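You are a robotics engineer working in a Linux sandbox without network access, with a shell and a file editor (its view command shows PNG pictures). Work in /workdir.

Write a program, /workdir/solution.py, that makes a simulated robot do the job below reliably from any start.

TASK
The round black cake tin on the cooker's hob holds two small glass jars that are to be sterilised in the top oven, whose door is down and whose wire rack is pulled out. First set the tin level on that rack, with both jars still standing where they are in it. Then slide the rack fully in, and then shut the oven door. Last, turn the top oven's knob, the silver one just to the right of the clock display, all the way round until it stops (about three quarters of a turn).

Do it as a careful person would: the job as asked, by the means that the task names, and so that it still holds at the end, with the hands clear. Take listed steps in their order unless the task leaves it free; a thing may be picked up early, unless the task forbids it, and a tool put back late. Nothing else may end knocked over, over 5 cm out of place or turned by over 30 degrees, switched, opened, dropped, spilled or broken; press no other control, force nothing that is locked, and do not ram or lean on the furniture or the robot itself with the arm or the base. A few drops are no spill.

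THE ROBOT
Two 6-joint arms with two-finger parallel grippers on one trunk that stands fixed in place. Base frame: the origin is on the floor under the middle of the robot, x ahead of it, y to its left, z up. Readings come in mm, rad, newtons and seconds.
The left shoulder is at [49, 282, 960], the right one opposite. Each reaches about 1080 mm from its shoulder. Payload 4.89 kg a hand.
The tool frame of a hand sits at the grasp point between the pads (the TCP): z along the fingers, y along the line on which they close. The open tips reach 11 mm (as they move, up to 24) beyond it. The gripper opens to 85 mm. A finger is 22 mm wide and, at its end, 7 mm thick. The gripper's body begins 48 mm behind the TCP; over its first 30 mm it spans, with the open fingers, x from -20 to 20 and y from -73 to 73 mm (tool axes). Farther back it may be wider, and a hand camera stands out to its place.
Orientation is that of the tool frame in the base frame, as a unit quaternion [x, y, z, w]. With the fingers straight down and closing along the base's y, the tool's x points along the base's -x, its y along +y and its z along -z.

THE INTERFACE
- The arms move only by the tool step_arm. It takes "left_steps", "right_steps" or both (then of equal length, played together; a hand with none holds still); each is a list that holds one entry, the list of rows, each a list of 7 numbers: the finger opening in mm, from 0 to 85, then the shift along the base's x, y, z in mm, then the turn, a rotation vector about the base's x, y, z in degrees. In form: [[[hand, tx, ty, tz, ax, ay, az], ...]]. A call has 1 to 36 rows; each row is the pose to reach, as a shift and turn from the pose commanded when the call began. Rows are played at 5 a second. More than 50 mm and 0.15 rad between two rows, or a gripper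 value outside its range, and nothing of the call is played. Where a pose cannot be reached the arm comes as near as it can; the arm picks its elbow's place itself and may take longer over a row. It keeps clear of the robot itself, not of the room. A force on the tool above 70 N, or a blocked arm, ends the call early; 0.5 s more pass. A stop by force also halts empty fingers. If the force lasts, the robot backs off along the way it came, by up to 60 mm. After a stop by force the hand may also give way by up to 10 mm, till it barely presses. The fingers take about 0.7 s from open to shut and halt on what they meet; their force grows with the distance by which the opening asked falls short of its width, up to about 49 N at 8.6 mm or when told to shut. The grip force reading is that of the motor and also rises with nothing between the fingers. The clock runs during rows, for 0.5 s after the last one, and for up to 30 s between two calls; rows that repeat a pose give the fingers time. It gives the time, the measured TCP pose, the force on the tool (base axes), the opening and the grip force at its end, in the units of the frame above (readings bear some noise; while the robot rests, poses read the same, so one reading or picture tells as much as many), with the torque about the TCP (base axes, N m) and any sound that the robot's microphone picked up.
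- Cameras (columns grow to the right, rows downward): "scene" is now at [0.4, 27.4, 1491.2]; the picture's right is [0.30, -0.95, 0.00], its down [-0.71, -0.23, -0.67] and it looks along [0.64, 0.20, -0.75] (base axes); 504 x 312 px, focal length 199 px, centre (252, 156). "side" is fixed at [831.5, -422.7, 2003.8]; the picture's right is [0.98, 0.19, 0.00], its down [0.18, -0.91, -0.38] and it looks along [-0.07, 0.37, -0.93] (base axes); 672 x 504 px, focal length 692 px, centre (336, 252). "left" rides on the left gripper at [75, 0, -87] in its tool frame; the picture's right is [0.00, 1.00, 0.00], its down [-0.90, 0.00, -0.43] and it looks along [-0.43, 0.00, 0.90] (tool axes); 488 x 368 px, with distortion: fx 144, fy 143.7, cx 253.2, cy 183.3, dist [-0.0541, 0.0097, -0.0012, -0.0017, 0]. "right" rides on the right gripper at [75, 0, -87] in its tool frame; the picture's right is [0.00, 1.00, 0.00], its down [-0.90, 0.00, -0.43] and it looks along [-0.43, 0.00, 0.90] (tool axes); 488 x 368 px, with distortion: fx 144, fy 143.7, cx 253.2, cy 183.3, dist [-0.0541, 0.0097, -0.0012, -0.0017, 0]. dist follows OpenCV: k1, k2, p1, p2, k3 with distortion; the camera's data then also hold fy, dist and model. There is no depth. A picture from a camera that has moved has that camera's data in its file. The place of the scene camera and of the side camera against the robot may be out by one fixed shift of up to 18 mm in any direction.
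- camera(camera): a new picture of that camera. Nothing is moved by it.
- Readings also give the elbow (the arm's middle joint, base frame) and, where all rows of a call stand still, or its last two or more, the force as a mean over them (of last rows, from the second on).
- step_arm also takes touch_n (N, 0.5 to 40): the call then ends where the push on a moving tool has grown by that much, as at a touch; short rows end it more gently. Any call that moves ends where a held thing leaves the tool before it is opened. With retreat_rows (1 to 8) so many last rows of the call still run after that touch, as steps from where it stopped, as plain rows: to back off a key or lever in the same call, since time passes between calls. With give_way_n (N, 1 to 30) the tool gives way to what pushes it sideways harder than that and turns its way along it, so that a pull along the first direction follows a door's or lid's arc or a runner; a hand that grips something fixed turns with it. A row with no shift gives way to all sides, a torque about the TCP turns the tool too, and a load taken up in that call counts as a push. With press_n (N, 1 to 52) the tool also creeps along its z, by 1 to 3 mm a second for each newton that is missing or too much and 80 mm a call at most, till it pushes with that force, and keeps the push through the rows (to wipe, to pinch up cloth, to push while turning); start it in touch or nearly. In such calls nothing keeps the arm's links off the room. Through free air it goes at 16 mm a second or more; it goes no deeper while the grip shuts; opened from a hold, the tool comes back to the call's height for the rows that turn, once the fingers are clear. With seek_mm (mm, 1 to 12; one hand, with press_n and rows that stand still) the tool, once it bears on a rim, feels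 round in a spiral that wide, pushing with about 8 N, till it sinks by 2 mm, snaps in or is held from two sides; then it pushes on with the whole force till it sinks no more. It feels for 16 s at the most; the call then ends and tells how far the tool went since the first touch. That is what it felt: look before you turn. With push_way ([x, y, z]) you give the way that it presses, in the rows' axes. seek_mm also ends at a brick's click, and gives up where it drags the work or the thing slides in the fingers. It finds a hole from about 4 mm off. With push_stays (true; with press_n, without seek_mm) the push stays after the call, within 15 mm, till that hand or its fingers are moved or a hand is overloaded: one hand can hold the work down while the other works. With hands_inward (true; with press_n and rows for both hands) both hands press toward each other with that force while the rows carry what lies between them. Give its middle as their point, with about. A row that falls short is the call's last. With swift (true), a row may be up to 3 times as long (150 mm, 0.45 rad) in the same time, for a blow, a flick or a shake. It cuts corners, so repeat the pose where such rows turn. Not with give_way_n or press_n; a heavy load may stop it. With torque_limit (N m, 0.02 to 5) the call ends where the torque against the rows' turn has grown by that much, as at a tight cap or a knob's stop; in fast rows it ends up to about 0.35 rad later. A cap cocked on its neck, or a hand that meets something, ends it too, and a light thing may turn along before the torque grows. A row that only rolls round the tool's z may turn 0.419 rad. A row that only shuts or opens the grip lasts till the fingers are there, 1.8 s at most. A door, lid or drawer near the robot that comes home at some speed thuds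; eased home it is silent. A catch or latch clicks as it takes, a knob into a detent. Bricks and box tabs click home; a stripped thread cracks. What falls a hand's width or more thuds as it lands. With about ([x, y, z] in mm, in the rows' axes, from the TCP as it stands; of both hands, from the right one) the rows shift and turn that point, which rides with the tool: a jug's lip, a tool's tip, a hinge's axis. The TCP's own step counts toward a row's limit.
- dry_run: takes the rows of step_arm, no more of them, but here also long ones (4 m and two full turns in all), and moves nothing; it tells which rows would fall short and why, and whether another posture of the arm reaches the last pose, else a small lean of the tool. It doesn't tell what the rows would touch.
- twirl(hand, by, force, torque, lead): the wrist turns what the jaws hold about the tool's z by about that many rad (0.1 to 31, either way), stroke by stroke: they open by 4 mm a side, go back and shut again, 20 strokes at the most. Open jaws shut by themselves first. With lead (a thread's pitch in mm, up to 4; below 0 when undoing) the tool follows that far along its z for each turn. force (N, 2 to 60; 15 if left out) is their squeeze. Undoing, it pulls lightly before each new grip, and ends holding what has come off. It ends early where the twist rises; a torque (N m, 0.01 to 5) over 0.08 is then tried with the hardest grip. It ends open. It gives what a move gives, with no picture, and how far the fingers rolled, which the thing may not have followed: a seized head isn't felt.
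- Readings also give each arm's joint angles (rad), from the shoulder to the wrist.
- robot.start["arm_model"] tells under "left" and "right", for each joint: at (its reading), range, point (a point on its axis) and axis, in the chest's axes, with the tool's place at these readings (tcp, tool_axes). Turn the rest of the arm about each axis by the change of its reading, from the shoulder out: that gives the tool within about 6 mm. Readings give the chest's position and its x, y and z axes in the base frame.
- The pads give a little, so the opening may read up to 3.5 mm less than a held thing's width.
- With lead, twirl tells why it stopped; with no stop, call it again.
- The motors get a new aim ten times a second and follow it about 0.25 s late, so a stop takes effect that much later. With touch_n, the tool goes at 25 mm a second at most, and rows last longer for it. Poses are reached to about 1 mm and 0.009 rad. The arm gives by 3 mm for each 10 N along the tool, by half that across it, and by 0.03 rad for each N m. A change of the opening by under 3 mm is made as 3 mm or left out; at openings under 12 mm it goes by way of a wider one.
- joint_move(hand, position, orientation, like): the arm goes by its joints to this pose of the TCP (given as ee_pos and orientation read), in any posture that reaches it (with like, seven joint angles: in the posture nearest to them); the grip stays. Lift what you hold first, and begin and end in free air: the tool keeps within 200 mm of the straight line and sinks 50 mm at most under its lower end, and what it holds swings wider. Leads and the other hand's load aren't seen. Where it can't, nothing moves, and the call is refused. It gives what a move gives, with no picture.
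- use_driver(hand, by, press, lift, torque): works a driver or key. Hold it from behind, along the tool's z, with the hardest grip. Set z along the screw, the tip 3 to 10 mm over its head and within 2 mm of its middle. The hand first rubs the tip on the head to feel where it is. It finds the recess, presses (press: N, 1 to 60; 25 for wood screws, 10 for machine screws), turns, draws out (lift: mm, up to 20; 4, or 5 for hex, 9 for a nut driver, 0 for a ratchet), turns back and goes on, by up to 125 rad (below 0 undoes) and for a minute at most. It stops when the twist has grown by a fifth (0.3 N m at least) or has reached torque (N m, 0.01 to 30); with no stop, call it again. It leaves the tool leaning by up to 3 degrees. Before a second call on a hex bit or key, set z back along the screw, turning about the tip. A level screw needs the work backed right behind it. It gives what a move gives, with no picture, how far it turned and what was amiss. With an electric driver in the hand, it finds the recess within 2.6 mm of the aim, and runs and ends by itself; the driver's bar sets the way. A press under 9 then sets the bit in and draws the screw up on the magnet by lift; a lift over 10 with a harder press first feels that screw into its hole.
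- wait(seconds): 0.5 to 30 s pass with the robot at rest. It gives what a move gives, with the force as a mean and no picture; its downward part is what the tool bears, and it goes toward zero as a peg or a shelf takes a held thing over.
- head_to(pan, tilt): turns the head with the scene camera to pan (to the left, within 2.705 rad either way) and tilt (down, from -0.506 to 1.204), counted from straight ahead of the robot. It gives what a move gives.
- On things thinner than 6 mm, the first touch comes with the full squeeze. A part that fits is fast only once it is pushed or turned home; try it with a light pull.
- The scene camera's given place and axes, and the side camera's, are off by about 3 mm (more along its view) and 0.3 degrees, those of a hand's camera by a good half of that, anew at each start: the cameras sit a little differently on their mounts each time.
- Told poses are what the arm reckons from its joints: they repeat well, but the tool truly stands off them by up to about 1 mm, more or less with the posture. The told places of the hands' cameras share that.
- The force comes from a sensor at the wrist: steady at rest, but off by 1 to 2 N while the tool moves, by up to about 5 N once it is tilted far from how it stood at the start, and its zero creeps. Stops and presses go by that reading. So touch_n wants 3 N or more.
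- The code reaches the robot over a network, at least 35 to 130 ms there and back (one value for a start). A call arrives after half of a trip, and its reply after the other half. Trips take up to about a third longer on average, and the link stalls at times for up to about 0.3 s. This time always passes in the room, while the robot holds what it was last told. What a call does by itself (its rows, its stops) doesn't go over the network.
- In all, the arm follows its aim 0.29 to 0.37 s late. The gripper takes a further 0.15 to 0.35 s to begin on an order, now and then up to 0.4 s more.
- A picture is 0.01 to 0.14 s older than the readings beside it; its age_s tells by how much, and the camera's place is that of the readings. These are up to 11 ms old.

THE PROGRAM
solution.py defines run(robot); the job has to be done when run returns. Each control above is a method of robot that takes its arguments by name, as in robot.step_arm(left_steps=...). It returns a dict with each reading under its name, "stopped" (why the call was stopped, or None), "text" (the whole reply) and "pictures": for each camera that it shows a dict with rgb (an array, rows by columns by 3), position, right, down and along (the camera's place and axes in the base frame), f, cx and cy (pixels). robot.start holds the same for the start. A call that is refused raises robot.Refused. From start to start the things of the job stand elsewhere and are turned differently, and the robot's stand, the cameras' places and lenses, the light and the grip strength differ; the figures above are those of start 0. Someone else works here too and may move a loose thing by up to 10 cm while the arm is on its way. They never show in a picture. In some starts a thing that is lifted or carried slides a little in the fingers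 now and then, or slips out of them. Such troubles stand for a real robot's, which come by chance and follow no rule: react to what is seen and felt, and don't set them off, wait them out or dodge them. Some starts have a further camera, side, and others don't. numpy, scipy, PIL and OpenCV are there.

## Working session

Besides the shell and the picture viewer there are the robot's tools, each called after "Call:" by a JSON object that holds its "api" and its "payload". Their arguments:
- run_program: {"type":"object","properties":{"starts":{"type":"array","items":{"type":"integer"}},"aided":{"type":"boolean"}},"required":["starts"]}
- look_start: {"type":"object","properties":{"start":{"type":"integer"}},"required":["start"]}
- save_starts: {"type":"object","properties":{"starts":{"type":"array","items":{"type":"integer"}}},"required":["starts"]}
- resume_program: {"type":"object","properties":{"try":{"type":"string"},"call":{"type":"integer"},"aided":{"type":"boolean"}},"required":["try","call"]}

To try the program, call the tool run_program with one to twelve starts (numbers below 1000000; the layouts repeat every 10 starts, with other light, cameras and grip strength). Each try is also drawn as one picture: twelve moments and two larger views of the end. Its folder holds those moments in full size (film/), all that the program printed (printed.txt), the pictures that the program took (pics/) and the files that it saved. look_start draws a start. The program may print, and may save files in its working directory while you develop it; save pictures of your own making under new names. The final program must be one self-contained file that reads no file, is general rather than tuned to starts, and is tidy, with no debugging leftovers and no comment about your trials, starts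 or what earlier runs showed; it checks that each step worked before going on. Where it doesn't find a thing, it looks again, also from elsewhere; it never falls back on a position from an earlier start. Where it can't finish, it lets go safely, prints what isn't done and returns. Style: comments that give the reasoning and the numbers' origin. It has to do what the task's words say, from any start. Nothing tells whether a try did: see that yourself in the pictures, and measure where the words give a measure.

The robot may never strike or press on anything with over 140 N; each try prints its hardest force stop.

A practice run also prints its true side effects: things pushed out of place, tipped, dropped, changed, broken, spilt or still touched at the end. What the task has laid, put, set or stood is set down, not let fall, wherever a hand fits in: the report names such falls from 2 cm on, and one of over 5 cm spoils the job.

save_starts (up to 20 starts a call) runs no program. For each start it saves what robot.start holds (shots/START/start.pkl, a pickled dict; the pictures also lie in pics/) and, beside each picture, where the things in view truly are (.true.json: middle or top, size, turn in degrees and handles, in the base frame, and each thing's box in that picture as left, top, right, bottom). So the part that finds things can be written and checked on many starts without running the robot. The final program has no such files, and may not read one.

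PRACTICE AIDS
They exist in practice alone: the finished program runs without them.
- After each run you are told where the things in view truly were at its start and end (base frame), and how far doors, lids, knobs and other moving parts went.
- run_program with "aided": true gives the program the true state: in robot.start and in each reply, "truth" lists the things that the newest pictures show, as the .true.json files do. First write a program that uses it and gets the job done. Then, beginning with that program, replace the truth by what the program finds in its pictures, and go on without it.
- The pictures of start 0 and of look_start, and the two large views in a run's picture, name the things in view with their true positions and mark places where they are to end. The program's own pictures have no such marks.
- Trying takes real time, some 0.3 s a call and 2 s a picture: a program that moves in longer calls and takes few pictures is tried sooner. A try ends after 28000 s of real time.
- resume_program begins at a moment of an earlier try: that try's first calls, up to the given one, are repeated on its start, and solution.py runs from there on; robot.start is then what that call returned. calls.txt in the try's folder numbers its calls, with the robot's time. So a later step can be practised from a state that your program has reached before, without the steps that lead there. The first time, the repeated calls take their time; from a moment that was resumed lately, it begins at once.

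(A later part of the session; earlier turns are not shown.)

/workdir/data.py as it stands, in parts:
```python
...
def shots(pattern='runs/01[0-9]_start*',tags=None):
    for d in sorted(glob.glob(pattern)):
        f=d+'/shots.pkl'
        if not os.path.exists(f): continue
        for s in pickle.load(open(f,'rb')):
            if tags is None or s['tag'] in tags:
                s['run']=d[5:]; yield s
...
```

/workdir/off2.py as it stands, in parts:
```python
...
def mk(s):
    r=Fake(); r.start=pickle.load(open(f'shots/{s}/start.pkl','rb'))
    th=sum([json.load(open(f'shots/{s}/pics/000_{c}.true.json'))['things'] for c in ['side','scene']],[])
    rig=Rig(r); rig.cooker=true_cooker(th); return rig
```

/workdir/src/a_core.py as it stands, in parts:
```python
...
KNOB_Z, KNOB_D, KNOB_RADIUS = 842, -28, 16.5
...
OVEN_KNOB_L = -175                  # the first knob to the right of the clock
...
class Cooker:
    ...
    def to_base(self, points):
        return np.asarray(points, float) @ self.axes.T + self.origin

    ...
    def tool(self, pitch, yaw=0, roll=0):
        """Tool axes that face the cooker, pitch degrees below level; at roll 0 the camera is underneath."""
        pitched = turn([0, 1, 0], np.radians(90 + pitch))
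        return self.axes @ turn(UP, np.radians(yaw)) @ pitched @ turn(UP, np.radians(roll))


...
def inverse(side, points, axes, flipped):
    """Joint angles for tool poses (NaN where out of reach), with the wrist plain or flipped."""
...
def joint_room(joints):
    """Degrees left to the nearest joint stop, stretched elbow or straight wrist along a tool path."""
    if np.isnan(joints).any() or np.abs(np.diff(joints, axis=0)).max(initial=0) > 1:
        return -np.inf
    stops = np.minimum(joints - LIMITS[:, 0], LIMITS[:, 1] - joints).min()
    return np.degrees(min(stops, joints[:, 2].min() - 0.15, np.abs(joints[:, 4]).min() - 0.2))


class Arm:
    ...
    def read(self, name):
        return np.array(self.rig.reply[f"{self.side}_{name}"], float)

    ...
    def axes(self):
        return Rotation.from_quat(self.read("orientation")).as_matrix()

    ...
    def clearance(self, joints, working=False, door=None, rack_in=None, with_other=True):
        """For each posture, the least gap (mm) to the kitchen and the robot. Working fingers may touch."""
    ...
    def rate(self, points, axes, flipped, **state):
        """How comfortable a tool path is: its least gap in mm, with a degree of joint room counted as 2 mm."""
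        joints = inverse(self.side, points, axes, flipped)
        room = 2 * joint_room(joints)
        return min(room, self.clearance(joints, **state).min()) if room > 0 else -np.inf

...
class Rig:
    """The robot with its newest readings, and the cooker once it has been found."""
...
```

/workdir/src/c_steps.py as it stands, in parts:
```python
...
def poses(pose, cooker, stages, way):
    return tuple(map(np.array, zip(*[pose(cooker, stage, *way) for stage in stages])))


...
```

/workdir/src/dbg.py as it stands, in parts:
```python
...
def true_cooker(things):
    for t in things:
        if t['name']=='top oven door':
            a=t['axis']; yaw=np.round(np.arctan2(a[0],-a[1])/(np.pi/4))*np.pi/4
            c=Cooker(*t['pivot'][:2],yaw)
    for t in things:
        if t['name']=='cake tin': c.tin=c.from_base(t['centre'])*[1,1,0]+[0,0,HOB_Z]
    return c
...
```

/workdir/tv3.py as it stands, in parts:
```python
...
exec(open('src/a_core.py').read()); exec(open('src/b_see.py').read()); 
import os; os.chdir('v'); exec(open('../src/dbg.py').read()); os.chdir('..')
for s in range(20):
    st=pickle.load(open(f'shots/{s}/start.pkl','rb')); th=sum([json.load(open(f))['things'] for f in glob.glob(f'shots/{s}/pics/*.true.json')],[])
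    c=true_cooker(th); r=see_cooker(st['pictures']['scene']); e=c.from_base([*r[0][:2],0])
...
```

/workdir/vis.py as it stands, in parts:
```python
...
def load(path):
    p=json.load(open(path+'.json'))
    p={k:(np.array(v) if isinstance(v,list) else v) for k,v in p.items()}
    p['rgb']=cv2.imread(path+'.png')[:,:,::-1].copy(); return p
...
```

```bash
cd /workdir; ls runs | tail -30; ls runs/012_start10; cat runs/012_start10/log.txt | cut -c1-260; cat runs/012_start10/calls.txt | head -20 | cut -c1-200
```

```text
002_start0
003_start0
003_start1
004_start1
005_start1
006_start1
007_start1
008_start1
009_start1
010_start0
010_start2
010_start3
010_start8
011_start0
012_start10
012_start11
012_start12
012_start13
012_start20
012_start4
012_start5
012_start7
012_start8
012_start9
013_start10
calls.txt
film
film.png
log.txt
pics
printed.txt
shots.pkl
solution.py
       head  tin [144, -86, 948] tilt=0 | rack [2, 1, 606] now=260.0 | door [-118, 1, 553] now=88.0 | knob [-24, -175, 842] now=-0.0
       parkR  tin [144, -86, 948] tilt=0 | rack [2, 1, 606] now=260.0 | door [-118, 1, 553] now=88.0 | knob [-24, -175, 842] now=-0.0
       parkL  tin [144, -86, 948] tilt=0 | rack [2, 1, 606] now=260.0 | door [-118, 1, 553] now=88.0 | knob [-24, -175, 842] now=-0.0
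view (np.float64(104.0), 0, 0, 0)
       survey  tin [144, -86, 948] tilt=0 | rack [2, 1, 606] now=260.0 | door [-118, 1, 553] now=88.0 | knob [-24, -175, 842] now=-0.0 |  jar [143, -54, 949] tilt=0 |  jar [144, -118, 949] tilt=0
view (np.float64(104.0), 0, 0, 0)
       hob  tin [144, -86, 948] tilt=0 | rack [2, 1, 606] now=260.0 | door [-118, 1, 553] now=88.0 | knob [-24, -175, 842] now=-0.0 |  jar [143, -54, 949] tilt=0 |  jar [144, -118, 949] tilt=0
carry left False (np.float64(29.803609604963953), (30, 27, 2), 120, -1, -1, 0, 70)
pre t 21.9 p [  66.5  -12.2 1010.6] F [0.2 1.6 0. ] T [-0.18  0.01 -0.12] o 25.9 g 0.1 q [18, 56, 31, 87, 120, -87] 
       pregrasp  tin [144, -86, 948] tilt=0 | rack [2, 1, 606] now=260.0 | door [-118, 1, 553] now=88.0 | knob [-24, -175, 842] now=-0.0 |  jar [143, -54, 949] tilt=0 |  jar [144, -118, 949] tilt=0
in t 26.2 p [ 94.    0.7 960. ] F [0.  1.1 0.5] T [-0.13  0.01 -0.12] o 25.9 g 0.0 q [16, 55, 39, 96, 120, -89] 
grip t 27.9 p [ 94.5   0.4 959.1] F [0.5 2.8 0.4] T [-0.51 -0.03  0.07] o 8.0 g 37.4 q [16, 55, 40, 97, 120, -89] 
lift t 30.8 p [ 92.9   0.6 993.8] F [ 0.4  1.1 -6.1] T [ 0.42  0.25 -0.11] o 7.7 g 37.8 q [16, 55, 35, 92, 120, -89] 
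       lifted  tin [139, -85, 980] tilt=2 | rack [2, 1, 606] now=260.0 | door [-118, 1, 553] now=88.0 | knob [-24, -175, 842] now=-0.0 |  jar [139, -53, 982] tilt=2 |  jar [138, -117, 979] tilt=2
carry t 36.2 p [-215.   156.3  993.8] F [ 0.4  1.3 -5.2] T [ 0.36  0.3  -0.12] o 7.7 g 37.6 q [34, 22, 88, 101, 119, -68] 
       carry  tin [-169, 70, 981] tilt=2 | rack [2, 1, 606] now=260.0 | door [-118, 1, 553] now=88.0 | knob [-24, -175, 842] now=-0.0 |  jar [-169, 103, 982] tilt=2 |  jar [-170, 38, 980] tilt=2
carry t 41.2 p [-213.8  156.7  680.7] F [-0.1  1.4 -4.7] T [ 0.33  0.28 -0.11] o 7.7 g 37.6 q [34, 49, 99, 139, 119, -68] 
       carry  tin [-168, 71, 667] tilt=2 | rack [2, 1, 606] now=260.0 | door [-118, 1, 553] now=88.0 | knob [-24, -175, 842] now=-0.0 |  jar [-168, 103, 669] tilt=2 |  jar [-169, 39, 667] tilt=2
carry t 43.8 p [-100.1  155.7  679.5] F [-0.2  1.6 -5.7] T [ 0.32  0.21 -0.16] o 7.7 g 38.0 q [24, 51, 97, 145, 120, -79] 
       carry  tin [-54, 70, 666] tilt=2 | rack [2, 1, 606] now=260.0 | door [-118, 1, 553] now=88.0 | knob [-24, -175, 842] now=-0.0 |  jar [-54, 102, 667] tilt=2 |  jar [-55, 38, 666] tilt=2
down t 46.8 p [-99.7 155.4 659.1] F [-0.1  2.1 -3.2] T [-0.06  0.08 -0.17] o 7.7 g 38.0 q [24, 53, 98, 149, 120, -79] ['stopped in row 12 (left hand): the force on the tool changed']
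open t 48.3 p [-100.   155.7  659. ] F [0.4 1.9 0.9] T [-0.25  0.06 -0.16] o 25.9 g 0.2 q [24, 53, 97, 147, 120, -80] 
out t 50.4 p [-126.1  142.1  710.4] F [ 0.2  1.2 -0.1] T [-0.11 -0.01 -0.12] o 26.4 g 0.0 q [27, 48, 96, 139, 119, -76] 
       placed  tin [-54, 69, 647] tilt=0 | rack [2, 1, 606] now=260.0 | door [-118, 1, 553] now=88.0 | knob [-24, -175, 842] now=-0.0 |  jar [-53, 101, 648] tilt=0 |  jar [-54, 37, 648] tilt=0
rack right False 35.33025214837041 [0, 50, 50, 90]
pre t 63.4 p [-274.6   -0.4  653.8] F [ 0.8  0.6 -0.2] T [-0.01 -0.01 -0.14] o 20.0 g 0.1 q [12, 60, 116, 211, 69, 63] 
       rackpre  tin [-54, 69, 647] tilt=0 | rack [2, 1, 606] now=260.0 | door [-118, 1, 553] now=88.0 | knob [-24, -175, 842] now=-0.0 |  jar [-54, 37, 648] tilt=0 |  jar [-53, 101, 648] tilt=0
in t 66.3 p [-242.     0.5  615.7] F [0.8 1.1 0.1] T [-0.08  0.01 -0.2 ] o 20.0 g 0.0 q [14, 66, 108, 210, 70, 65] 
grip t 68.0 p [-241.6    0.5  616.1] F [3.3 1.1 1.6] T [-0.13 -0.05 -0.1 ] o 5.6 g 36.8 q [14, 66, 108, 210, 70, 65] 
push t 71.1 p [-226.1    0.6  616.3] F [-6.6  1.2  4.1] T [-0.15 -0.06  0.  ] o 5.6 g 36.9 q [15, 66, 106, 208, 71, 66] 
push t 74.2 p [-122.     0.4  616. ] F [-6.6  3.4  6. ] T [-0.01 -0.01  0.07] o 5.6 g 36.8 q [19, 70, 88, 195, 74, 70] 
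push t 77.3 p [  2.7   0.3 616. ] F [-6.6  4.2  3.9] T [-0.13 -0.01  0.07] o 6.1 g 36.8 q [23, 80, 60, 177, 76, 73] 
home t 80.3 p [ 18.3   0.4 615.9] F [-0.2  2.2  3.6] T [-0.24 -0.03 -0.01] o 5.6 g 36.6 q [24, 81, 56, 175, 76, 73] ['heard: thud', 'stopped in row 12 (right hand): the force on the tool change']
open t 82.6 p [ 18.3   0.4 615.9] F [ 0.3  1.1 -0.2] T [-0.09 -0.06 -0.21] o 20.0 g 0.1 q [24, 81, 56, 175, 76, 73] 
out t 86.0 p [-120.4   -0.9  637.5] F [ 1.   1.3 -0.5] T [-0.06 -0.02 -0.21] o 20.0 g 0.2 q [19, 68, 89, 194, 74, 70] 
       rackin  tin [206, 69, 647] tilt=0 | rack [262, 1, 606] now=0.0 | door [-118, 1, 553] now=88.0 | knob [-24, -175, 842] now=-0.0 |  jar [206, 37, 648] tilt=0 |  jar [207, 101, 648] tilt=0
out2 t 88.2 p [-310.3   -0.4  657.7] F [ 1.   1.3 -0.4] T [-0.08  0.01 -0.21] o 20.0 g 0.0 q [9, 59, 122, 216, 68, 61] 
door right False 32.26558607295905 [0, 0, 25]
pre t 93.4 p [-299.     0.3  550.5] F [ 0.6  1.6 -0.6] T [-0.04 -0.17 -0.37] o 0.0 g 30.5 q [5, 91, 102, 252, 54, -20] 
       doorpre  tin [206, 69, 647] tilt=0 | rack [262, 1, 606] now=0.0 | door [-118, 1, 553] now=88.0 | knob [-24, -175, 842] now=-0.0
in t 96.8 p [-244.9   -0.4  526.6] F [ 0.8  1.8 -0.5] T [-0.04 -0.13 -0.39] o 0.0 g 30.7 q [9, 94, 91, 245, 58, -17] 
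door t 104.9 p [-56.6   0.2 786.4] F [-9.2  1.7  1.9] T [-0.04 -0.17 -0.36] o 0.0 g 30.0 q [20, 61, 85, 199, 70, -15] 
home t 108.7 p [-36.6  -0.  778.5] F [ 0.6  1.1 -0.2] T [-0.04 -0.11 -0.26] o 0.0 g 30.9 q [21, 63, 81, 196, 70, -15] ['heard: click', 'stopped in row 16 (right hand): the force on the tool change']
out t 111.2 p [-92.8  -0.1 817.7] F [ 0.9  1.3 -0.7] T [-0.05 -0.11 -0.3 ] o 0.0 g 30.7 q [19, 54, 94, 200, 69, -16] 
       doorshut  tin [206, 69, 647] tilt=0 | rack [262, 1, 606] now=0.0 | door [-3, 0, 670] now=0.0 | knob [-24, -175, 842] now=-0.0 |  jar [206, 37, 648] tilt=0 |  jar [207, 101, 648] tilt=0
pre t 119.4 p [ -88.6 -175.3  841.8] F [1.6 2.4 0. ] T [ 0.11 -0.14 -0.51] o 49.6 g 0.1 q [3, 55, 76, 42, -48, -150] 
       knobA  tin [206, 69, 647] tilt=0 | rack [262, 1, 606] now=0.0 | door [-3, 0, 670] now=0.0 | knob [-24, -175, 842] now=-0.0 |  jar [206, 37, 648] tilt=0
pre t 120.6 p [ -88.5 -175.3  841.9] F [ 1.6  1.8 -0.3] T [ 0.12 -0.21 -0.45] o 49.6 g 0.1 q [3, 56, 77, 44, -48, -175] 
       knobB  tin [206, 69, 647] tilt=0 | rack [262, 1, 606] now=0.0 | door [-3, 0, 670] now=0.0 | knob [-24, -175, 842] now=-0.0 |  jar [206, 37, 648] tilt=0
       shut  tin [206, 69, 647] tilt=0 | rack [262, 1, 606] now=0.0 | door [-3, 0, 670] now=0.0 | knob [-24, -175, 842] now=-0.0 |  jar [206, 37, 648] tilt=0
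in t 123.8 p [ -35.4 -175.2  841.6] F [ 0.9  2.1 -0.5] T [ 0.11 -0.24 -0.48] o 49.6 g 0.1 q [6, 61, 65, 38, -51, -175] 
grip t 126.0 p [ -35.4 -174.9  841.7] F [ 1.   5.1 -0.3] T [ 0.14 -0.27 -1.02] o 29.6 g 37.8 q [6, 61, 65, 38, -51, -175] 
turn t 133.4 p [ -35.3 -174.7  841.8] F [3.8 3.3 0.4] T [-0.18  0.37 -0.54] o 29.6 g 38.0 q [6, 61, 63, 34, -50, 83] 
turn t 136.4 p [ -35.2 -175.1  841.7] F [1.2 2.1 1.7] T [ 0.38  0.07 -0.37] o 29.1 g 38.0 q [6, 61, 64, 35, -50, 109] ['stopped in row 12 (right hand): the torque grew by the amoun']
open t 138.0 p [ -35.2 -175.1  841.8] F [ 1.3  1.9 -0.1] T [ 0.11 -0.18 -0.46] o 49.9 g 0.1 q [6, 61, 64, 35, -50, 108] 
out t 139.7 p [ -88.  -174.7  842.2] F [ 1.8  2.2 -0.1] T [ 0.09 -0.19 -0.47] o 49.9 g 0.1 q [3, 56, 75, 41, -47, 108] 
       knobC  tin [206, 69, 647] tilt=0 | rack [262, 1, 606] now=0.0 | door [-3, 0, 670] now=0.0 | knob [-24, -175, 842] now=278.6 |  jar [206, 37, 648] tilt=0
1 1.3 s joint_move
2 2.9 s joint_move
3 4.0 s head_to
4 4.1 s camera
5 4.1 s camera
6 4.2 s camera
7 5.8 s joint_move
8 7.3 s joint_move
9 8.4 s wait
10 8.4 s camera
11 10.1 s joint_move
12 11.2 s wait
13 11.2 s camera
14 12.7 s joint_move
15 14.0 s joint_move
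16 17.5 s step_arm
17 20.2 s joint_move
18 21.9 s joint_move
19 22.1 s camera
20 26.2 s step_arm
```

```bash
cd /workdir; cat tv9.py; cat tv5.py; cat data.py; cat runs/012_start12/log.txt | cut -c1-260 | head -40
```

```text
from data import *
import time,sys
exec(open('src/a_core.py').read()); exec(open('src/b_see.py').read())
np.set_printoptions(precision=1,suppress=True,linewidth=200)
E=[]
for s in shots('runs/01[02]*',['rackpre']):
    c=Cooker(*s['cooker']); im=blurred(whiteness(s['pic']),1.5)
    sh=np.arange(-14,14.1,.5); on,be=rack_marks(); keep=(np.abs(on[:,0,1])<200)&(project(s['pic'],c.to_base(on[:,0]))[:,1]<190)
    v=contrast(im,s['pic'],c.pose+np.outer(sh,c.axes[:,0]),(on[keep],be[keep])); E.append([sh[v.argmax()],v.max()*100,np.sort(v[np.abs(sh-sh[v.argmax()])>7])[-1]*100])
print(np.array(E).T)
for R,D in ((16.5,-28),(15.5,-28),(16.5,-25),(15.5,-25)):
  E=[]
  for run in sorted(glob.glob('runs/01[02]*')):
    e=[]
    for s in shots(run,['knobA','knobB']):
        c=Cooker(*s['cooker']); f=edge_field(s['pic'],0.9); 
        a=np.radians(np.arange(0,360,10)); ring=np.c_[0*a,np.cos(a),np.sin(a)]*R
        G=grid([0],np.arange(-12,12.1,.25),np.arange(-12,12.1,.25))
        v=along_edges(f,s['pic'],c.to_base(G[:,None]+ring+(D,-175,842))); e.append([*G[v.argmax()][1:],v.max()*100])
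    if e: E.append([*np.mean(e,0),*(np.diff(e,axis=0)[0,:2]/2),np.min(e,0)[2]])
  print(R,D); print(np.array(E).T)
from data import *
import time,sys
exec(open('src/a_core.py').read()); exec(open('src/b_see.py').read())
np.set_printoptions(precision=1,suppress=True,linewidth=200)
def tin(s): return [t for t in s['truth'] if t['name']=='cake tin']
for tag in sys.argv[2:]:
  E=[]
  for s in shots(sys.argv[1],[tag]):
    if not tin(s): print('no truth'); continue
    c=Cooker(*s['cooker']); T=np.array(tin(s)[0]['centre'],float); z=T[2]=911 if T[2]>800 else 610
    t=time.time(); near=c.to_base((250,0,z)) if z>800 else c.to_base((-50,0,z))
    r=see_tin(s['pic'],near,330 if z>800 else 200)
    E.append([*((r[0]-T)@c.axes),r[1]*100,(r[2]+[0])[0]*100])
  print(tag,round(time.time()-t,1)); print(np.array(E).T)
import pickle,glob,numpy as np,cv2,os
def shots(pattern='runs/01[0-9]_start*',tags=None):
    for d in sorted(glob.glob(pattern)):
        f=d+'/shots.pkl'
        if not os.path.exists(f): continue
        for s in pickle.load(open(f,'rb')):
            if tags is None or s['tag'] in tags:
                s['run']=d[5:]; yield s
def sheet(ims,cols,out,scale=1):
    ims=[cv2.resize(i,None,fx=scale,fy=scale,interpolation=cv2.INTER_AREA if scale<1 else cv2.INTER_CUBIC) for i in ims]
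    h=max(i.shape[0] for i in ims); w=max(i.shape[1] for i in ims)
    S=np.zeros((h*((len(ims)+cols-1)//cols),w*cols,3),np.uint8)
    for k,i in enumerate(ims):
        if i.ndim==2: i=np.dstack([i]*3)
        S[k//cols*h:k//cols*h+i.shape[0],k%cols*w:k%cols*w+i.shape[1]]=i
    cv2.imwrite(out,S[:,:,::-1])
       head  tin [223, -139, 948] tilt=0 | rack [2, 1, 606] now=260.0 | door [-118, 1, 553] now=88.0 | knob [-25, -175, 842] now=-0.0
       parkR  tin [223, -139, 948] tilt=0 | rack [2, 1, 606] now=260.0 | door [-118, 1, 553] now=88.0 | knob [-25, -175, 842] now=-0.0
       parkL  tin [223, -139, 948] tilt=0 | rack [2, 1, 606] now=260.0 | door [-118, 1, 553] now=88.0 | knob [-25, -175, 842] now=-0.0
view (np.float64(104.0), 0, 0, 0)
       survey  tin [223, -139, 948] tilt=0 | rack [2, 1, 606] now=260.0 | door [-118, 1, 553] now=88.0 | knob [-25, -175, 842] now=-0.0
view (np.float64(104.0), 0, 0, 0)
       hob  tin [223, -139, 948] tilt=0 | rack [2, 1, 606] now=260.0 | door [-118, 1, 553] now=88.0 | knob [-25, -175, 842] now=-0.0
carry left False (np.float64(27.184302159825293), (55, 12, 9), 120, -1, -1, -25, 0)
pre t 22.4 p [ 126.9  -72.4 1007.6] F [ 2.8 -3.4  0.9] T [0.29 0.28 0.55] o 26.0 g 0.2 q [20, 64, 26, 93, 145, -81] 
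       pregrasp  tin [223, -139, 948] tilt=0 | rack [2, 1, 606] now=260.0 | door [-118, 1, 553] now=88.0 | knob [-25, -175, 842] now=-0.0 |  jar [223, -107, 949] tilt=0 |  jar [223, -172, 949] tilt=0
in t 26.9 p [174.2 -53.9 973.6] F [ 2.8 -3.2  1.1] T [0.24 0.3  0.52] o 26.0 g 0.0 q [16, 64, 32, 103, 145, -87] 
grip t 28.6 p [173.7 -54.1 975.5] F [ 2.3 -2.1  2.3] T [-0.13  0.39  0.48] o 9.9 g 44.1 q [16, 64, 33, 104, 145, -87] 
lift t 31.2 p [ 173.7  -52.3 1007. ] F [ 2.6 -3.6 -5.2] T [0.77 0.49 0.52] o 9.6 g 43.8 q [16, 63, 30, 100, 145, -87] 
       lifted  tin [221, -136, 974] tilt=4 | rack [2, 1, 606] now=260.0 | door [-118, 1, 553] now=88.0 | knob [-25, -175, 842] now=-0.0 |  jar [222, -103, 977] tilt=4 |  jar [221, -168, 973] tilt=4
```

```bash
cd /workdir; cat runs/012_start12/printed.txt | tail -20 | cut -c1-300; tail -8 runs/012_start12/calls.txt; cat runs/011_start0/log.txt | cut -c1-260 | head -60; for s in 0 2 3 8; do echo == $s; grep -E "^(carry [lr]|lift|grip)|lifted" runs/010_start$s/log.txt | cut -c1-220 | head -5; done
```

```text
Traceback (most recent call last):
  File "solution.py", line 569, in run
    move_tin(rig)
    ~~~~~~~~^^^^^
  File "solution.py", line 442, in move_tin
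    go(arm, cooker.to_base(foot + offset), tool, step=25, ease=True); log(arm, 'carry'); shot(rig, arm.side, 'carry')
    ~~^^^^^^^^^^^^^^^^^^^^^^^^^^^^^^^^^^^^^^^^^^^^^^^^^^^^^^^^^^^^^^
  File "solution.py", line 426, in go
    raise Failed(f"the {arm.side} hand did not get where it should: {stopped}")
<run_path>.Failed: the left hand did not get where it should: stopped in row 9 (left hand): the held thing left the tool; the commanded pose is now the measured one
18 20.8 s joint_move
19 22.4 s joint_move
20 22.5 s camera
21 26.9 s step_arm
22 28.6 s step_arm
23 31.2 s step_arm
24 31.3 s camera
25 33.7 s step_arm
start t 24.9 p [ 93.6   0.4 959.6] F [-0.1 -0.4  0.5] T [-0.03  0.03  0.02] o 26.5 g 0.0 q [16, 55, 40, 97, 120, -89] 
        tin [143, -86, 948] tilt=0 |  jar [143, -54, 949] tilt=0 |  jar [144, -118, 949] tilt=0
grip t 26.8 p [ 93.8   0.1 959.7] F [0.4 0.6 2. ] T [-0.34  0.08  0.12] o 8.0 g 48.4 q [16, 55, 41, 98, 120, -89] 
        tin [141, -85, 949] tilt=0 |  jar [141, -52, 949] tilt=0 |  jar [141, -117, 949] tilt=0
up3 t 28.2 p [ 93.9   0.  961.6] F [ 1.1 -1.3 -0.9] T [-0.21  0.01  0.08] o 8.0 g 49.0 q [16, 55, 40, 97, 120, -89] 
        tin [141, -86, 949] tilt=1 |  jar [141, -53, 950] tilt=1 |  jar [140, -117, 950] tilt=1
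up6 t 29.8 p [ 94.1   0.6 965.3] F [ 0.1  0.1 -1.6] T [-0.03  0.16  0.02] o 7.6 g 48.8 q [16, 55, 39, 96, 120, -89] 
        tin [140, -85, 951] tilt=2 |  jar [141, -52, 953] tilt=2 |  jar [139, -117, 951] tilt=2
up9 t 31.2 p [ 93.2   0.7 967.9] F [ 0.6 -0.4 -4.6] T [0.37 0.34 0.04] o 7.6 g 49.0 q [16, 56, 38, 94, 120, -89] 
        tin [139, -84, 953] tilt=2 |  jar [140, -52, 954] tilt=2 |  jar [139, -116, 952] tilt=2
up12 t 32.7 p [ 94.    0.1 971.9] F [ 0.5 -0.1 -5. ] T [0.42 0.4  0.02] o 7.6 g 48.8 q [16, 56, 37, 93, 120, -89] 
        tin [140, -85, 956] tilt=3 |  jar [141, -53, 958] tilt=3 |  jar [139, -117, 955] tilt=3
up16 t 35.0 p [ 93.3  -0.6 977. ] F [-0.1 -0.1 -4.8] T [0.43 0.3  0.  ] o 7.6 g 48.5 q [16, 55, 38, 95, 120, -89] 
        tin [139, -86, 963] tilt=2 |  jar [140, -54, 965] tilt=2 |  jar [139, -117, 963] tilt=2
up20 t 36.4 p [ 93.6  -1.  982.3] F [0.  0.4 0.3] T [-0.37 -0.13 -0.04] o 8.4 g 48.7 q [16, 54, 40, 97, 120, -89] 
        tin [140, -86, 954] tilt=3 |  jar [144, -55, 956] tilt=3 |  jar [152, -124, 952] tilt=3
up25 t 37.8 p [ 94.1   0.1 983.6] F [ 0.3 -1.3 -1.5] T [-0.21  0.   -0.1 ] o 8.4 g 48.8 q [16, 54, 39, 96, 120, -89] 
        tin [139, -86, 955] tilt=4 |  jar [144, -54, 957] tilt=4 |  jar [152, -122, 953] tilt=4
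up30 t 39.6 p [ 93.4   1.2 988.2] F [-0.1 -0.2 -5.5] T [0.45 0.28 0.  ] o 8.4 g 48.9 q [16, 55, 37, 93, 120, -89] 
        tin [139, -83, 957] tilt=5 |  jar [143, -52, 960] tilt=5 |  jar [151, -121, 954] tilt=5
up35 t 41.5 p [ 94.3   0.1 994.3] F [-0.1 -0.1 -5.3] T [ 0.44  0.3  -0.02] o 8.4 g 48.7 q [16, 55, 36, 92, 120, -89] 
        tin [139, -84, 963] tilt=5 |  jar [144, -53, 965] tilt=5 |  jar [151, -122, 960] tilt=5
up45 t 43.7 p [  93.8   -0.4 1006.6] F [ 0.4 -0.3 -1.6] T [-0.18  0.16  0.01] o 8.4 g 48.1 q [16, 55, 34, 90, 120, -89] 
        tin [151, -78, 957] tilt=5 |  jar [165, -64, 958] tilt=5 |  jar [190, -136, 951] tilt=5
up55 t 46.6 p [  93.8    0.5 1013.8] F [ 0.4 -0.5 -1.3] T [-0.18  0.06 -0.02] o 8.0 g 49.2 q [16, 55, 33, 90, 120, -89] 
        tin [150, -76, 960] tilt=8 |  jar [163, -63, 962] tilt=8 |  jar [189, -134, 952] tilt=8
== 0
carry left False (np.float64(29.803609604963953), (30, 27, 2), 120, -1, -1, 0, 70)
grip t 26.7 p [ 94.    0.1 959.6] F [ 0.5 -1.1  0.8] T [-0.31 -0.2  -0.06] o 8.0 g 48.6 q [16, 55, 41, 98, 120, -89] 
lift t 29.6 p [ 92.8  -0.4 994.4] F [ 0.3 -0.  -1.3] T [-0.03  0.13  0.05] o 8.8 g 49.1 q [16, 55, 35, 92, 120, -89] 
       lifted  tin [138, -84, 958] tilt=6 | rack [1, 0, 606] now=260.0 | door [-119, 0, 553] now=88.0 | knob [-24, -175, 842] now=-0.0 |  jar [145, -70, 959] tilt=6 |  jar [156, -144, 952] tilt=6
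grip t 67.3 p [-242.    -0.4  616.4] F [2.3 0.3 1.5] T [-0.21  0.14 -0.08] o 5.6 g 47.6 q [14, 66, 108, 210, 70, 65] 
== 2
carry left False (np.float64(27.184302159825293), (55, 12, 9), 120, -1, -1, -25, 0)
grip t 26.9 p [174.2 -52.4 974.6] F [0.2 0.1 1.6] T [-0.2  -0.2   0.12] o 10.5 g 38.9 q [16, 64, 34, 105, 145, -87] 
lift t 29.8 p [ 173.   -53.  1007.9] F [ 0.1 -1.5 -4.6] T [ 0.13 -0.1   0.07] o 8.7 g 39.0 q [16, 63, 30, 100, 145, -87] 
       lifted  tin [228, -132, 959] tilt=7 | rack [2, 1, 606] now=260.0 | door [-118, 1, 553] now=88.0 | knob [-25, -175, 842] now=0.0 |  jar [229, -99, 963] tilt=7 |  jar [256, -194, 952] tilt=7
grip t 69.0 p [-241.9    0.2  616. ] F [3.2 0.5 4.9] T [0.01 0.25 0.21] o 5.6 g 37.9 q [19, 66, 110, 213, 73, 69] 
== 3
carry right False (np.float64(39.87819649846493), (0, 30, 2), 225, 1, -1, 0, 0)
grip t 29.2 p [  73.3 -161.2  956.6] F [ 0.  -0.2  0.3] T [ 0.53 -0.04  0.14] o 4.9 g 32.4 q [-31, 30, 80, 110, 88, 14] 
lift t 32.0 p [  72.2 -159.9  990.1] F [ 0.3  0.1 -5.7] T [-0.35  0.47 -0.03] o 4.9 g 32.2 q [-31, 29, 76, 105, 88, 14] 
       lifted  tin [146, -95, 981] tilt=1 | rack [2, 0, 606] now=260.0 | door [-118, 0, 553] now=88.0 | knob [-24, -175, 842] now=-0.0 |  jar [145, -128, 982] tilt=1 |  jar [148, -63, 981] tilt=1
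grip t 69.4 p [-241.7   -0.3  616.2] F [5.8 1.3 4.3] T [-0.36  0.16 -0.33] o 5.7 g 33.9 q [-62, 53, 141, 35, -55, -146] 
== 8
carry left False (np.float64(15.833168713739173), (40, 22, 4), 195, 1, 1, 25, 0)
grip t 30.5 p [  79.5 -167.4  964.4] F [-1.9 -3.3  3.3] T [0.21 0.49 0.23] o 8.0 g 38.7 q [14, 71, 21, 131, 82, 165] 
lift t 33.4 p [  79.8 -166.4  998.2] F [-2.1 -0.9 -5.1] T [0.01 0.41 0.24] o 8.0 g 38.9 q [14, 70, 17, 127, 83, 165] 
       lifted  tin [173, -139, 984] tilt=1 | rack [2, -1, 606] now=260.0 | door [-118, -1, 553] now=88.0 | knob [-24, -175, 842] now=-0.0 |  jar [173, -171, 984] tilt=1 |  jar [172, -107, 984] tilt=1
```

View /workdir/runs/012_start10/film.png

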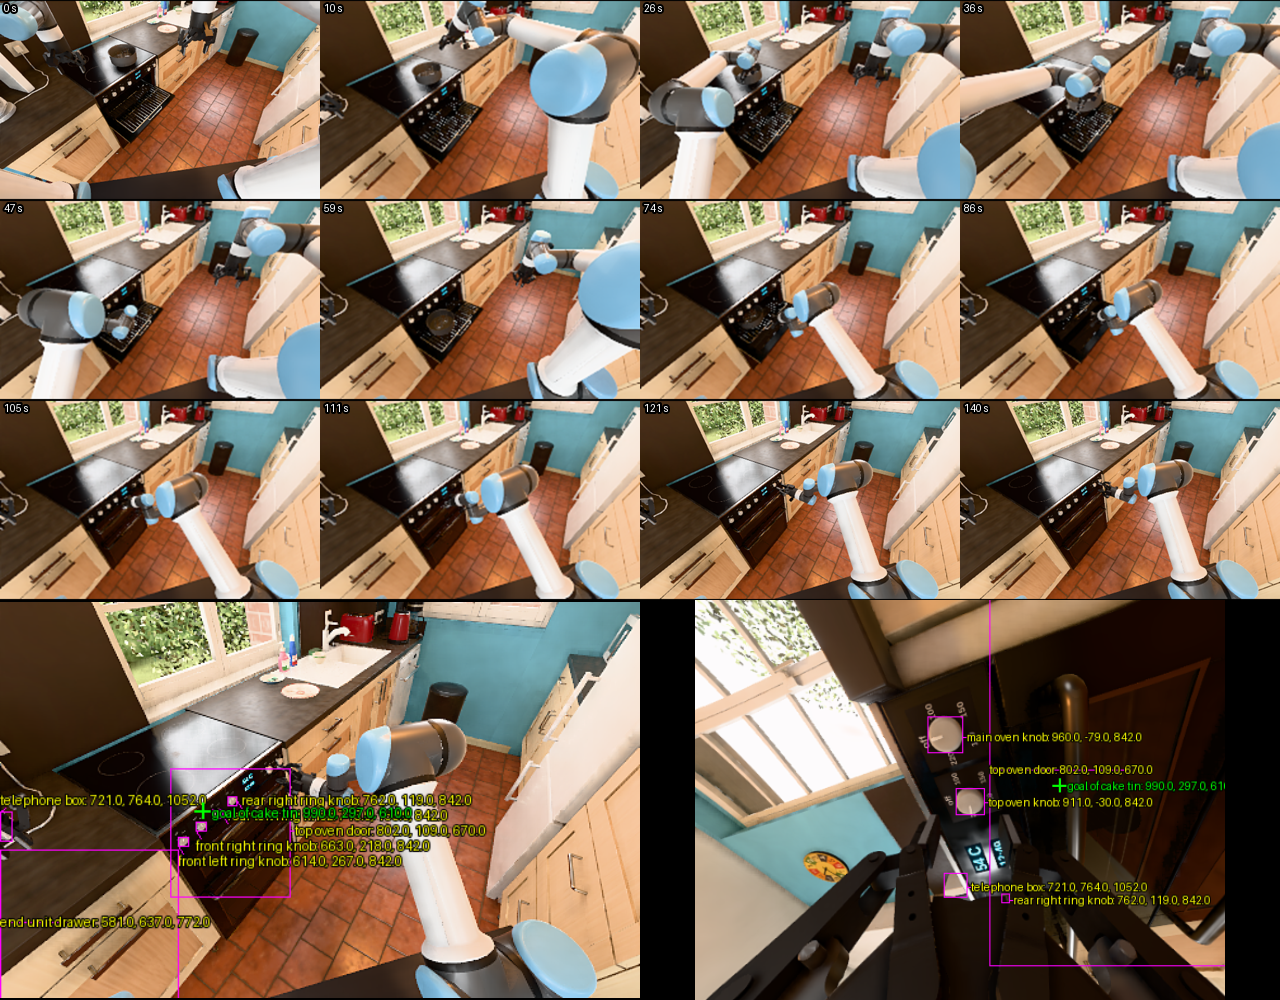

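```bash
cd /workdir; cat > q1.py <<'EOF'
import pickle,json,time,sys
exec(open('src/a_core.py').read()); exec(open('src/b_see.py').read()); exec(open('src/c_steps.py').read()); exec(open('src/dbg.py').read())
class Fake: pass
def mk(s):
    r=Fake(); r.start=pickle.load(open(f'shots/{s}/start.pkl','rb'))
    th=sum([json.load(open(f'shots/{s}/pics/000_{c}.true.json'))['things'] for c in ['side','scene']],[])
    rig=Rig(r); rig.cooker=true_cooker(th); return rig
for s in (0,1,2,3,7,8,9):
    rig=mk(s); c=rig.cooker; print('layout',s,c.pose)
    for arm in rig.arms.values():
      for flipped in (False,True):
        out=[]
        o=[]
        for way in itertools.product((0,-45,45),(50,65,80),(40,50),(90,-90)):
            p,a=poses(rack_pose,c,np.linspace(0,260,7),way)
            p,a=np.vstack([p[0]-50*a[0,:,2],p]),np.vstack([a[:1],a])
            o.append((round(arm.rate(p,a,flipped,working=True,rack_in=500,with_other=False)),way) if np.isfinite(arm.rate(p,a,flipped,working=True,rack_in=500,with_other=False)) else (-99,way))
        out.append(max(o)); o=[]
        c.rack_in=260
        angles=np.linspace(-2,90,10)
        for way in itertools.product((0,-110,110,-220,220),(0,180),(25,35)):
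            p,a=poses(door_pose,c,angles,way)
            p,a=np.vstack([p[0]-60*a[0,:,2],p]),np.vstack([a[:1],a])
            r=arm.rate(p,a,flipped,working=True,door=np.r_[2,2,angles[1:]],with_other=False)
            o.append((round(max(r,-99)),way))
        out.append(max(o))
        knob=c.to_base((KNOB_D,OVEN_KNOB_L,KNOB_Z)); inw=c.axes[:,0]
        q=inverse(arm.side,[knob-70*inw,knob-8*inw],c.tool(0),flipped)
        q=np.repeat(q,12,0); q[:,5]=np.tile(np.radians(np.linspace(-150,150,12)),2)
        if np.isnan(q).any(): out.append(None)
        else: out.append((round(2*joint_room(q*[1,1,1,1,1,0])),round(arm.clearance(q,working=True,door=90,with_other=False).min()),np.degrees(q[0,:5]).round().astype(int).tolist()))
        c.rack_in=0
        print('  ',arm.side,flipped,out)
EOF
python q1.py
```

```text
layout 0 [804.   111.     0.79]
   left False [(16, (45, 80, 40, -90)), (9, (-110, 180, 35)), None]
   left True [(-99, (45, 80, 50, 90)), (5, (110, 180, 35)), None]
   right False [(41, (45, 80, 50, 90)), (32, (220, 0, 35)), (62, 33, [3, 76, 70, 235, 48])]
   right True [(23, (45, 80, 40, 90)), (30, (-110, 0, 35)), (73, 33, [3, 55, 78, 42, -48])]
layout 1 [ 647. -390.    0.]
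   left False [(-99, (45, 80, 50, 90)), (-79, (220, 180, 35)), None]
   left True [(-99, (45, 80, 50, 90)), (-79, (220, 180, 35)), None]Traceback (most recent call last):
  File "/workdir/q1.py", line 31, in <module>
    else: out.append((round(2*joint_room(q*[1,1,1,1,1,0])),round(arm.clearance(q,working=True,door=90,with_other=False).min()),np.degrees(q[0,:5]).round().astype(int).tolist()))
                      ~~~~~^^^^^^^^^^^^^^^^^^^^^^^^^^^^^^^
OverflowError: cannot convert float infinity to integer
```

```bash
cd /workdir; sed -i 's/round(2\*joint_room(q\*\[1,1,1,1,1,0\]))/round(max(-99,2*joint_room(q*[1,1,1,1,1,0])))/' q1.py; python q1.py
```

```text
layout 0 [804.   111.     0.79]
   left False [(16, (45, 80, 40, -90)), (9, (-110, 180, 35)), None]
   left True [(-99, (45, 80, 50, 90)), (5, (110, 180, 35)), None]
   right False [(41, (45, 80, 50, 90)), (32, (220, 0, 35)), (62, 33, [3, 76, 70, 235, 48])]
   right True [(23, (45, 80, 40, 90)), (30, (-110, 0, 35)), (73, 33, [3, 55, 78, 42, -48])]
layout 1 [ 647. -390.    0.]
   left False [(-99, (45, 80, 50, 90)), (-79, (220, 180, 35)), None]
   left True [(-99, (45, 80, 50, 90)), (-79, (220, 180, 35)), None]
   right False [(22, (45, 80, 50, 90)), (-14, (220, 180, 35)), (-99, 33, [-58, 70, 132, -68, 32])]
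   right True [(23, (-45, 80, 40, 90)), (32, (-220, 0, 35)), (40, 33, [-58, 29, 144, 83, -32])]
layout 2 [769.   146.     0.79]
   left False [(18, (45, 80, 40, -90)), (7, (-110, 180, 35)), None]
   left True [(-58, (0, 65, 40, 90)), (3, (110, 180, 35)), None]
   right False [(41, (45, 80, 50, 90)), (32, (110, 0, 35)), (66, 33, [6, 74, 75, 239, 51])]
   right True [(23, (0, 80, 40, 90)), (32, (-220, 0, 35)), (80, 33, [6, 52, 83, 45, -51])]
layout 3 [ 647. -490.    0.]
   left False [(-99, (45, 80, 50, 90)), (-99, (220, 180, 35)), None]
   left True [(-99, (45, 80, 50, 90)), (-99, (220, 180, 35)), None]
   right False [(17, (-45, 80, 50, 90)), (26, (-220, 0, 25)), (-14, 33, [-67, 67, 123, 280, 23])]
   right True [(26, (-45, 80, 40, 90)), (32, (-220, 0, 35)), (22, 33, [-67, 32, 134, 76, -23])]
layout 7 [804.   182.     0.79]
   left False [(26, (45, 80, 40, -90)), (22, (220, 0, 35)), None]
   left True [(-59, (45, 80, 40, 90)), (20, (220, 0, 35)), None]
   right False [(41, (45, 80, 50, 90)), (32, (110, 0, 35)), (56, 33, [9, 78, 64, 232, 54])]
   right True [(-99, (45, 80, 50, 90)), (23, (-110, 0, 35)), (86, 33, [9, 57, 73, 40, -54])]
layout 8 [839.    76.     0.79]
   left False [(14, (45, 80, 40, -90)), (7, (0, 180, 35)), None]
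   left True [(-99, (45, 80, 50, 90)), (3, (220, 180, 35)), None]
   right False [(41, (45, 80, 50, 90)), (32, (220, 0, 35)), (56, 33, [0, 78, 63, 231, 45])]
   right True [(8, (45, 80, 40, 90)), (32, (-110, 0, 35)), (67, 33, [0, 57, 72, 39, -45])]
layout 9 [733.   182.     0.79]
   left False [(20, (45, 80, 40, -90)), (7, (-110, 180, 35)), None]
   left True [(-58, (-45, 80, 40, 90)), (2, (110, 180, 35)), (-6, -37, [38, 84, 16, 10, -173])]
   right False [(41, (45, 80, 50, 90)), (32, (110, 0, 35)), (62, 33, [10, 73, 79, 242, 55])]
   right True [(23, (-45, 80, 40, 90)), (31, (-220, 0, 35)), (88, 33, [10, 50, 88, 48, -55])]
```

```bash
cd /workdir; grep -h -E "^home" runs/01[02]*/log.txt | cut -c1-200; python - <<'EOF'
import pickle
S=pickle.load(open('runs/012_start10/shots.pkl','rb'))
print(S[-1]['reply'].keys())
for k,v in S[-1]['reply'].items(): print(k,v)
EOF
cat tv1.py; cat runs/013_start10/log.txt | cut -c1-300 | head -30
```

```text
home t 79.5 p [ 18.4  -0.4 616.3] F [ 2.2 -0.4  3.7] T [-0.12  0.25 -0.09] o 5.6 g 48.2 q [24, 81, 56, 175, 77, 73] ['stopped in row 11 (right hand): the force on the tool change']
home t 81.1 p [ 18.1   0.  616. ] F [-2.7  0.8  5.4] T [0.13 0.33 0.33] o 5.6 g 37.7 q [27, 81, 58, 178, 79, 76] ['heard: thud', 'stopped in row 11 (right hand): the force on the tool change']
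home t 81.8 p [ 17.2  -0.1 614.3] F [-0.1  0.4  3.7] T [-0.07  0.16 -0.01] o 5.7 g 34.2 q [-28, 54, 106, 25, -69, -109] ['heard: thud', 'stopped in row 13 (right hand): the force on the tool change']
home t 111.5 p [ -36.7 -220.3  778.6] F [-0.6  0.2  1.7] T [0.05 0.2  0.04] o 0.0 g 28.1 q [-56, 40, 101, -2, -48, 139] ['heard: click', 'stopped in row 16 (right hand): the force on the tool change']
home t 80.3 p [ 18.3   0.4 615.9] F [-0.2  2.2  3.6] T [-0.24 -0.03 -0.01] o 5.6 g 36.6 q [24, 81, 56, 175, 76, 73] ['heard: thud', 'stopped in row 12 (right hand): the force on the tool change']
home t 108.7 p [-36.6  -0.  778.5] F [ 0.6  1.1 -0.2] T [-0.04 -0.11 -0.26] o 0.0 g 30.9 q [21, 63, 81, 196, 70, -15] ['heard: click', 'stopped in row 16 (right hand): the force on the tool change']
home t 85.0 p [ 18.  -44.7 614.5] F [-0.5  0.4  2.3] T [-0.27  0.07 -0.01] o 5.5 g 45.4 q [-20, 53, 108, 28, -75, -104] ['heard: thud', 'stopped in row 14 (right hand): the force on the tool change']
home t 83.9 p [ 17.    0.4 614.4] F [0.1 4.5 0.5] T [-0.06  0.13 -0.1 ] o 5.4 g 38.2 q [-28, 54, 107, 26, -70, -109] ['heard: thud', 'stopped in row 14 (right hand): the force on the tool change']
home t 78.6 p [ 17.7   0.6 615.8] F [-1.9  1.6  4.8] T [-0.07 -0.04  0.04] o 5.7 g 48.2 q [24, 81, 56, 174, 76, 73] ['heard: thud', 'stopped in row 11 (right hand): the force on the tool change']
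home t 107.3 p [-36.6  -0.4 778.6] F [0.5 0.1 0. ] T [0.01 0.02 0.03] o 0.0 g 38.7 q [21, 63, 81, 196, 71, -14] ['heard: click', 'stopped in row 18 (right hand): the force on the tool change']
home t 75.7 p [ 18.2  -1.  616.4] F [-1.6 -2.   0.8] T [0.09 0.04 0.26] o 5.6 g 45.6 q [28, 80, 58, 176, 79, 76] ['stopped in row 12 (right hand): the force on the tool change']
home t 103.7 p [-36.8   0.3 779.3] F [-2.  -1.3  1.3] T [0.06 0.11 0.22] o 0.0 g 37.4 q [25, 62, 83, 197, 74, -12] ['heard: click', 'stopped in row 17 (right hand): the force on the tool change']
home t 76.3 p [ 17.9  -0.2 616.4] F [-0.9 -0.1  5.1] T [-0.06 -0.06  0.27] o 5.5 g 46.0 q [27, 80, 58, 177, 79, 76] ['heard: thud', 'stopped in row 11 (right hand): the force on the tool change']
home t 105.0 p [-37.    0.1 779.9] F [-3.3  0.1  0.6] T [-0.1  -0.18  0.02] o 0.0 g 36.4 q [25, 62, 83, 198, 74, -12] ['heard: click', 'stopped in row 17 (right hand): the force on the tool change']
home t 79.4 p [ 17.6   0.4 614.9] F [-3.4  0.6  1.4] T [-0.07  0.18  0.07] o 5.7 g 42.8 q [29, 87, 41, 167, 80, 77] ['heard: thud', 'stopped in row 11 (right hand): the force on the tool change']
home t 107.2 p [-37.   -0.1 780.1] F [-3.1 -0.4  3.5] T [-0.03  0.35  0.03] o 0.0 g 35.0 q [26, 66, 72, 192, 75, -11] ['heard: click', 'stopped in row 16 (right hand): the force on the tool change']
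home t 81.2 p [ 18.3   0.8 616.1] F [-6.1  4.   0.7] T [-0.14 -0.42 -0.07] o 5.6 g 37.5 q [21, 82, 53, 172, 75, 71] ['heard: thud', 'stopped in row 11 (right hand): the force on the tool change']
home t 110.0 p [-36.7  -0.4 780. ] F [-8.8  1.3 -1.2] T [-0.16 -0.44 -0.32] o 0.0 g 28.7 q [17, 63, 79, 193, 68, -17] ['heard: click', 'stopped in row 17 (right hand): the force on the tool change']
home t 83.3 p [ 19.    0.1 615.7] F [-2.8 -0.3 -0.9] T [-0.11 -0.31  0.03] o 5.6 g 38.4 q [31, 80, 58, 178, 81, 79] ['stopped in row 12 (right hand): the force on the tool change']
home t 111.2 p [-36.7   0.2 779.4] F [-3.  -0.7 -2.7] T [ 0.01 -0.5   0.05] o 0.0 g 28.5 q [29, 61, 84, 198, 77, -10] ['heard: click', 'stopped in row 17 (right hand): the force on the tool change']
dict_keys(['stopped', 'time', 'left_ee_pos', 'left_orientation', 'left_wrist_force', 'left_torque', 'left_opening', 'left_grip_force', 'left_joint angles', 'left_elbow', 'right_ee_pos', 'right_orientation', 'right_wrist_force', 'right_torque', 'right_opening', 'right_grip_force', 'right_joint angles', 'right_elbow', "right joints allow a turn about the tool's z of", 'chest position', 'chest axes', 'head pan, tilt'])
stopped None
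time 139.7
left_ee_pos [431.3, 444.6, 1117.3]
left_orientation [-0.215, 0.977, -0.001, 0.0]
left_wrist_force [0.6, 0.5, -0.1]
left_torque [-0.05, 0.1, 0.0]
left_opening 25.9
left_grip_force 0.0
left_joint angles [-0.436, -0.349, 0.0, 1.92, 1.571, 1.569, -0.003]
left_elbow [-68.9, 351.9, 1359.0]
right_ee_pos [865.3, -74.8, 842.2]
right_orientation [-0.608, 0.36, -0.16, 0.689]
right_wrist_force [-0.3, 2.8, -0.1]
right_torque [0.2, -0.07, -0.47]
right_opening 49.9
right_grip_force 0.1
right_joint angles [0.056, 0.972, 0.0, 1.316, 0.717, -0.819, 1.88]
right_elbow [410.1, -393.0, 1200.0]
right joints allow a turn about the tool's z of [1.047, -4.887]
chest position [0.1, -0.0, 959.9]
chest axes [[1.0, 0.0, 0.0], [0.0, 1.0, 0.0], [0.0, 0.0, 1.0]]
head pan, tilt [-0.248, 0.75]
from data import *
import time,sys
exec(open('src/a_core.py').read()); exec(open('src/b_see.py').read())
np.set_printoptions(precision=2,suppress=True,linewidth=200)
for tag in sys.argv[1:]:
  for s in shots('runs/01[02]*',[tag]):
    t=time.time(); r=see_cooker(s['pic']); c=Cooker(*s['cooker'])
    if r is None: print(tag,s['run'],None); continue
    e=c.from_base([*r[0][:2],0])
    print(tag,s['run'],e[:2].round(1),round(np.degrees(r[0][2]-c.pose[2]),2),np.array(r[1:]),round(time.time()-t,1))
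30.033133245123057 [[ -1.69  65.6   83.16 215.03  70.09 -11.08]
 [  3.58  76.54  67.41 233.95  48.58  30.  ]]
[ 14.99  59.61  87.2  208.2   63.67  -4.58]
 t 114.9 p [-71.1 -50.1 830.5] F [ 0.9  2.2 -0.3] T [-0.06 -0.09 -0.44] o 49.6 g 0.0 q [15, 60, 87, 208, 64, -5] 
[ 11.18  65.26  80.6  216.78  58.64   6.95]
 t 116.0 p [-63.7 -97.5 840.3] F [ 1.1  2.2 -0.4] T [ 0.01 -0.15 -0.47] o 49.6 g 0.0 q [11, 65, 81, 217, 58, 7] 
[  7.38  70.9   74.01 225.37  53.61  18.47]
 t 117.1 p [ -70.  -139.2  845.1] F [ 1.3  2.2 -0.1] T [ 0.06 -0.13 -0.5 ] o 49.6 g 0.1 q [8, 71, 74, 225, 54, 18] 
[  3.58  76.54  67.41 233.95  48.58  30.  ]
 t 118.2 p [ -88.  -175.2  841.9] F [ 1.3  2.1 -0.1] T [ 0.11 -0.18 -0.48] o 49.6 g 0.0 q [4, 76, 68, 234, 49, 30] 
time: 118.2
left_ee_pos: [430.9, 444.7, 1117.4]
left_orientation: [-0.215, 0.977, -0.001, 0.0]
left_wrist_force: [0.4, 0.0, 0.3]
left_torque: [0.01, 0.06, -0.01]
left_opening: 25.9
left_grip_force: 0.1
left_joint angles: [-0.438, -0.349, 0.0, 1.92, 1.571, 1.567, -0.005]
left_elbow: [-69.0, 352.1, 1358.9]
right_ee_pos: [865.6, -75.1, 841.9]
right_orientation: [-0.091, 0.702, 0.43, 0.561]
right_wrist_force: [-0.5, 2.4, -0.1]
right_torque: [0.2, -0.05, -0.48]
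right_opening: 49.6
right_grip_force: 0.0
right_joint angles: [0.063, 1.333, 0.0, 1.18, 4.082, 0.852, 0.524]
right_elbow: [472.1, -387.1, 1059.8]
chest position: [0.2, -0.1, 959.9]
chest axes: [[1.0, -0.0001, -0.0001], [0.0001, 1.0, 0.0001], [0.0001, -0.0001, 1.0]]
head pan, tilt: [-0.248, 0.75]
```

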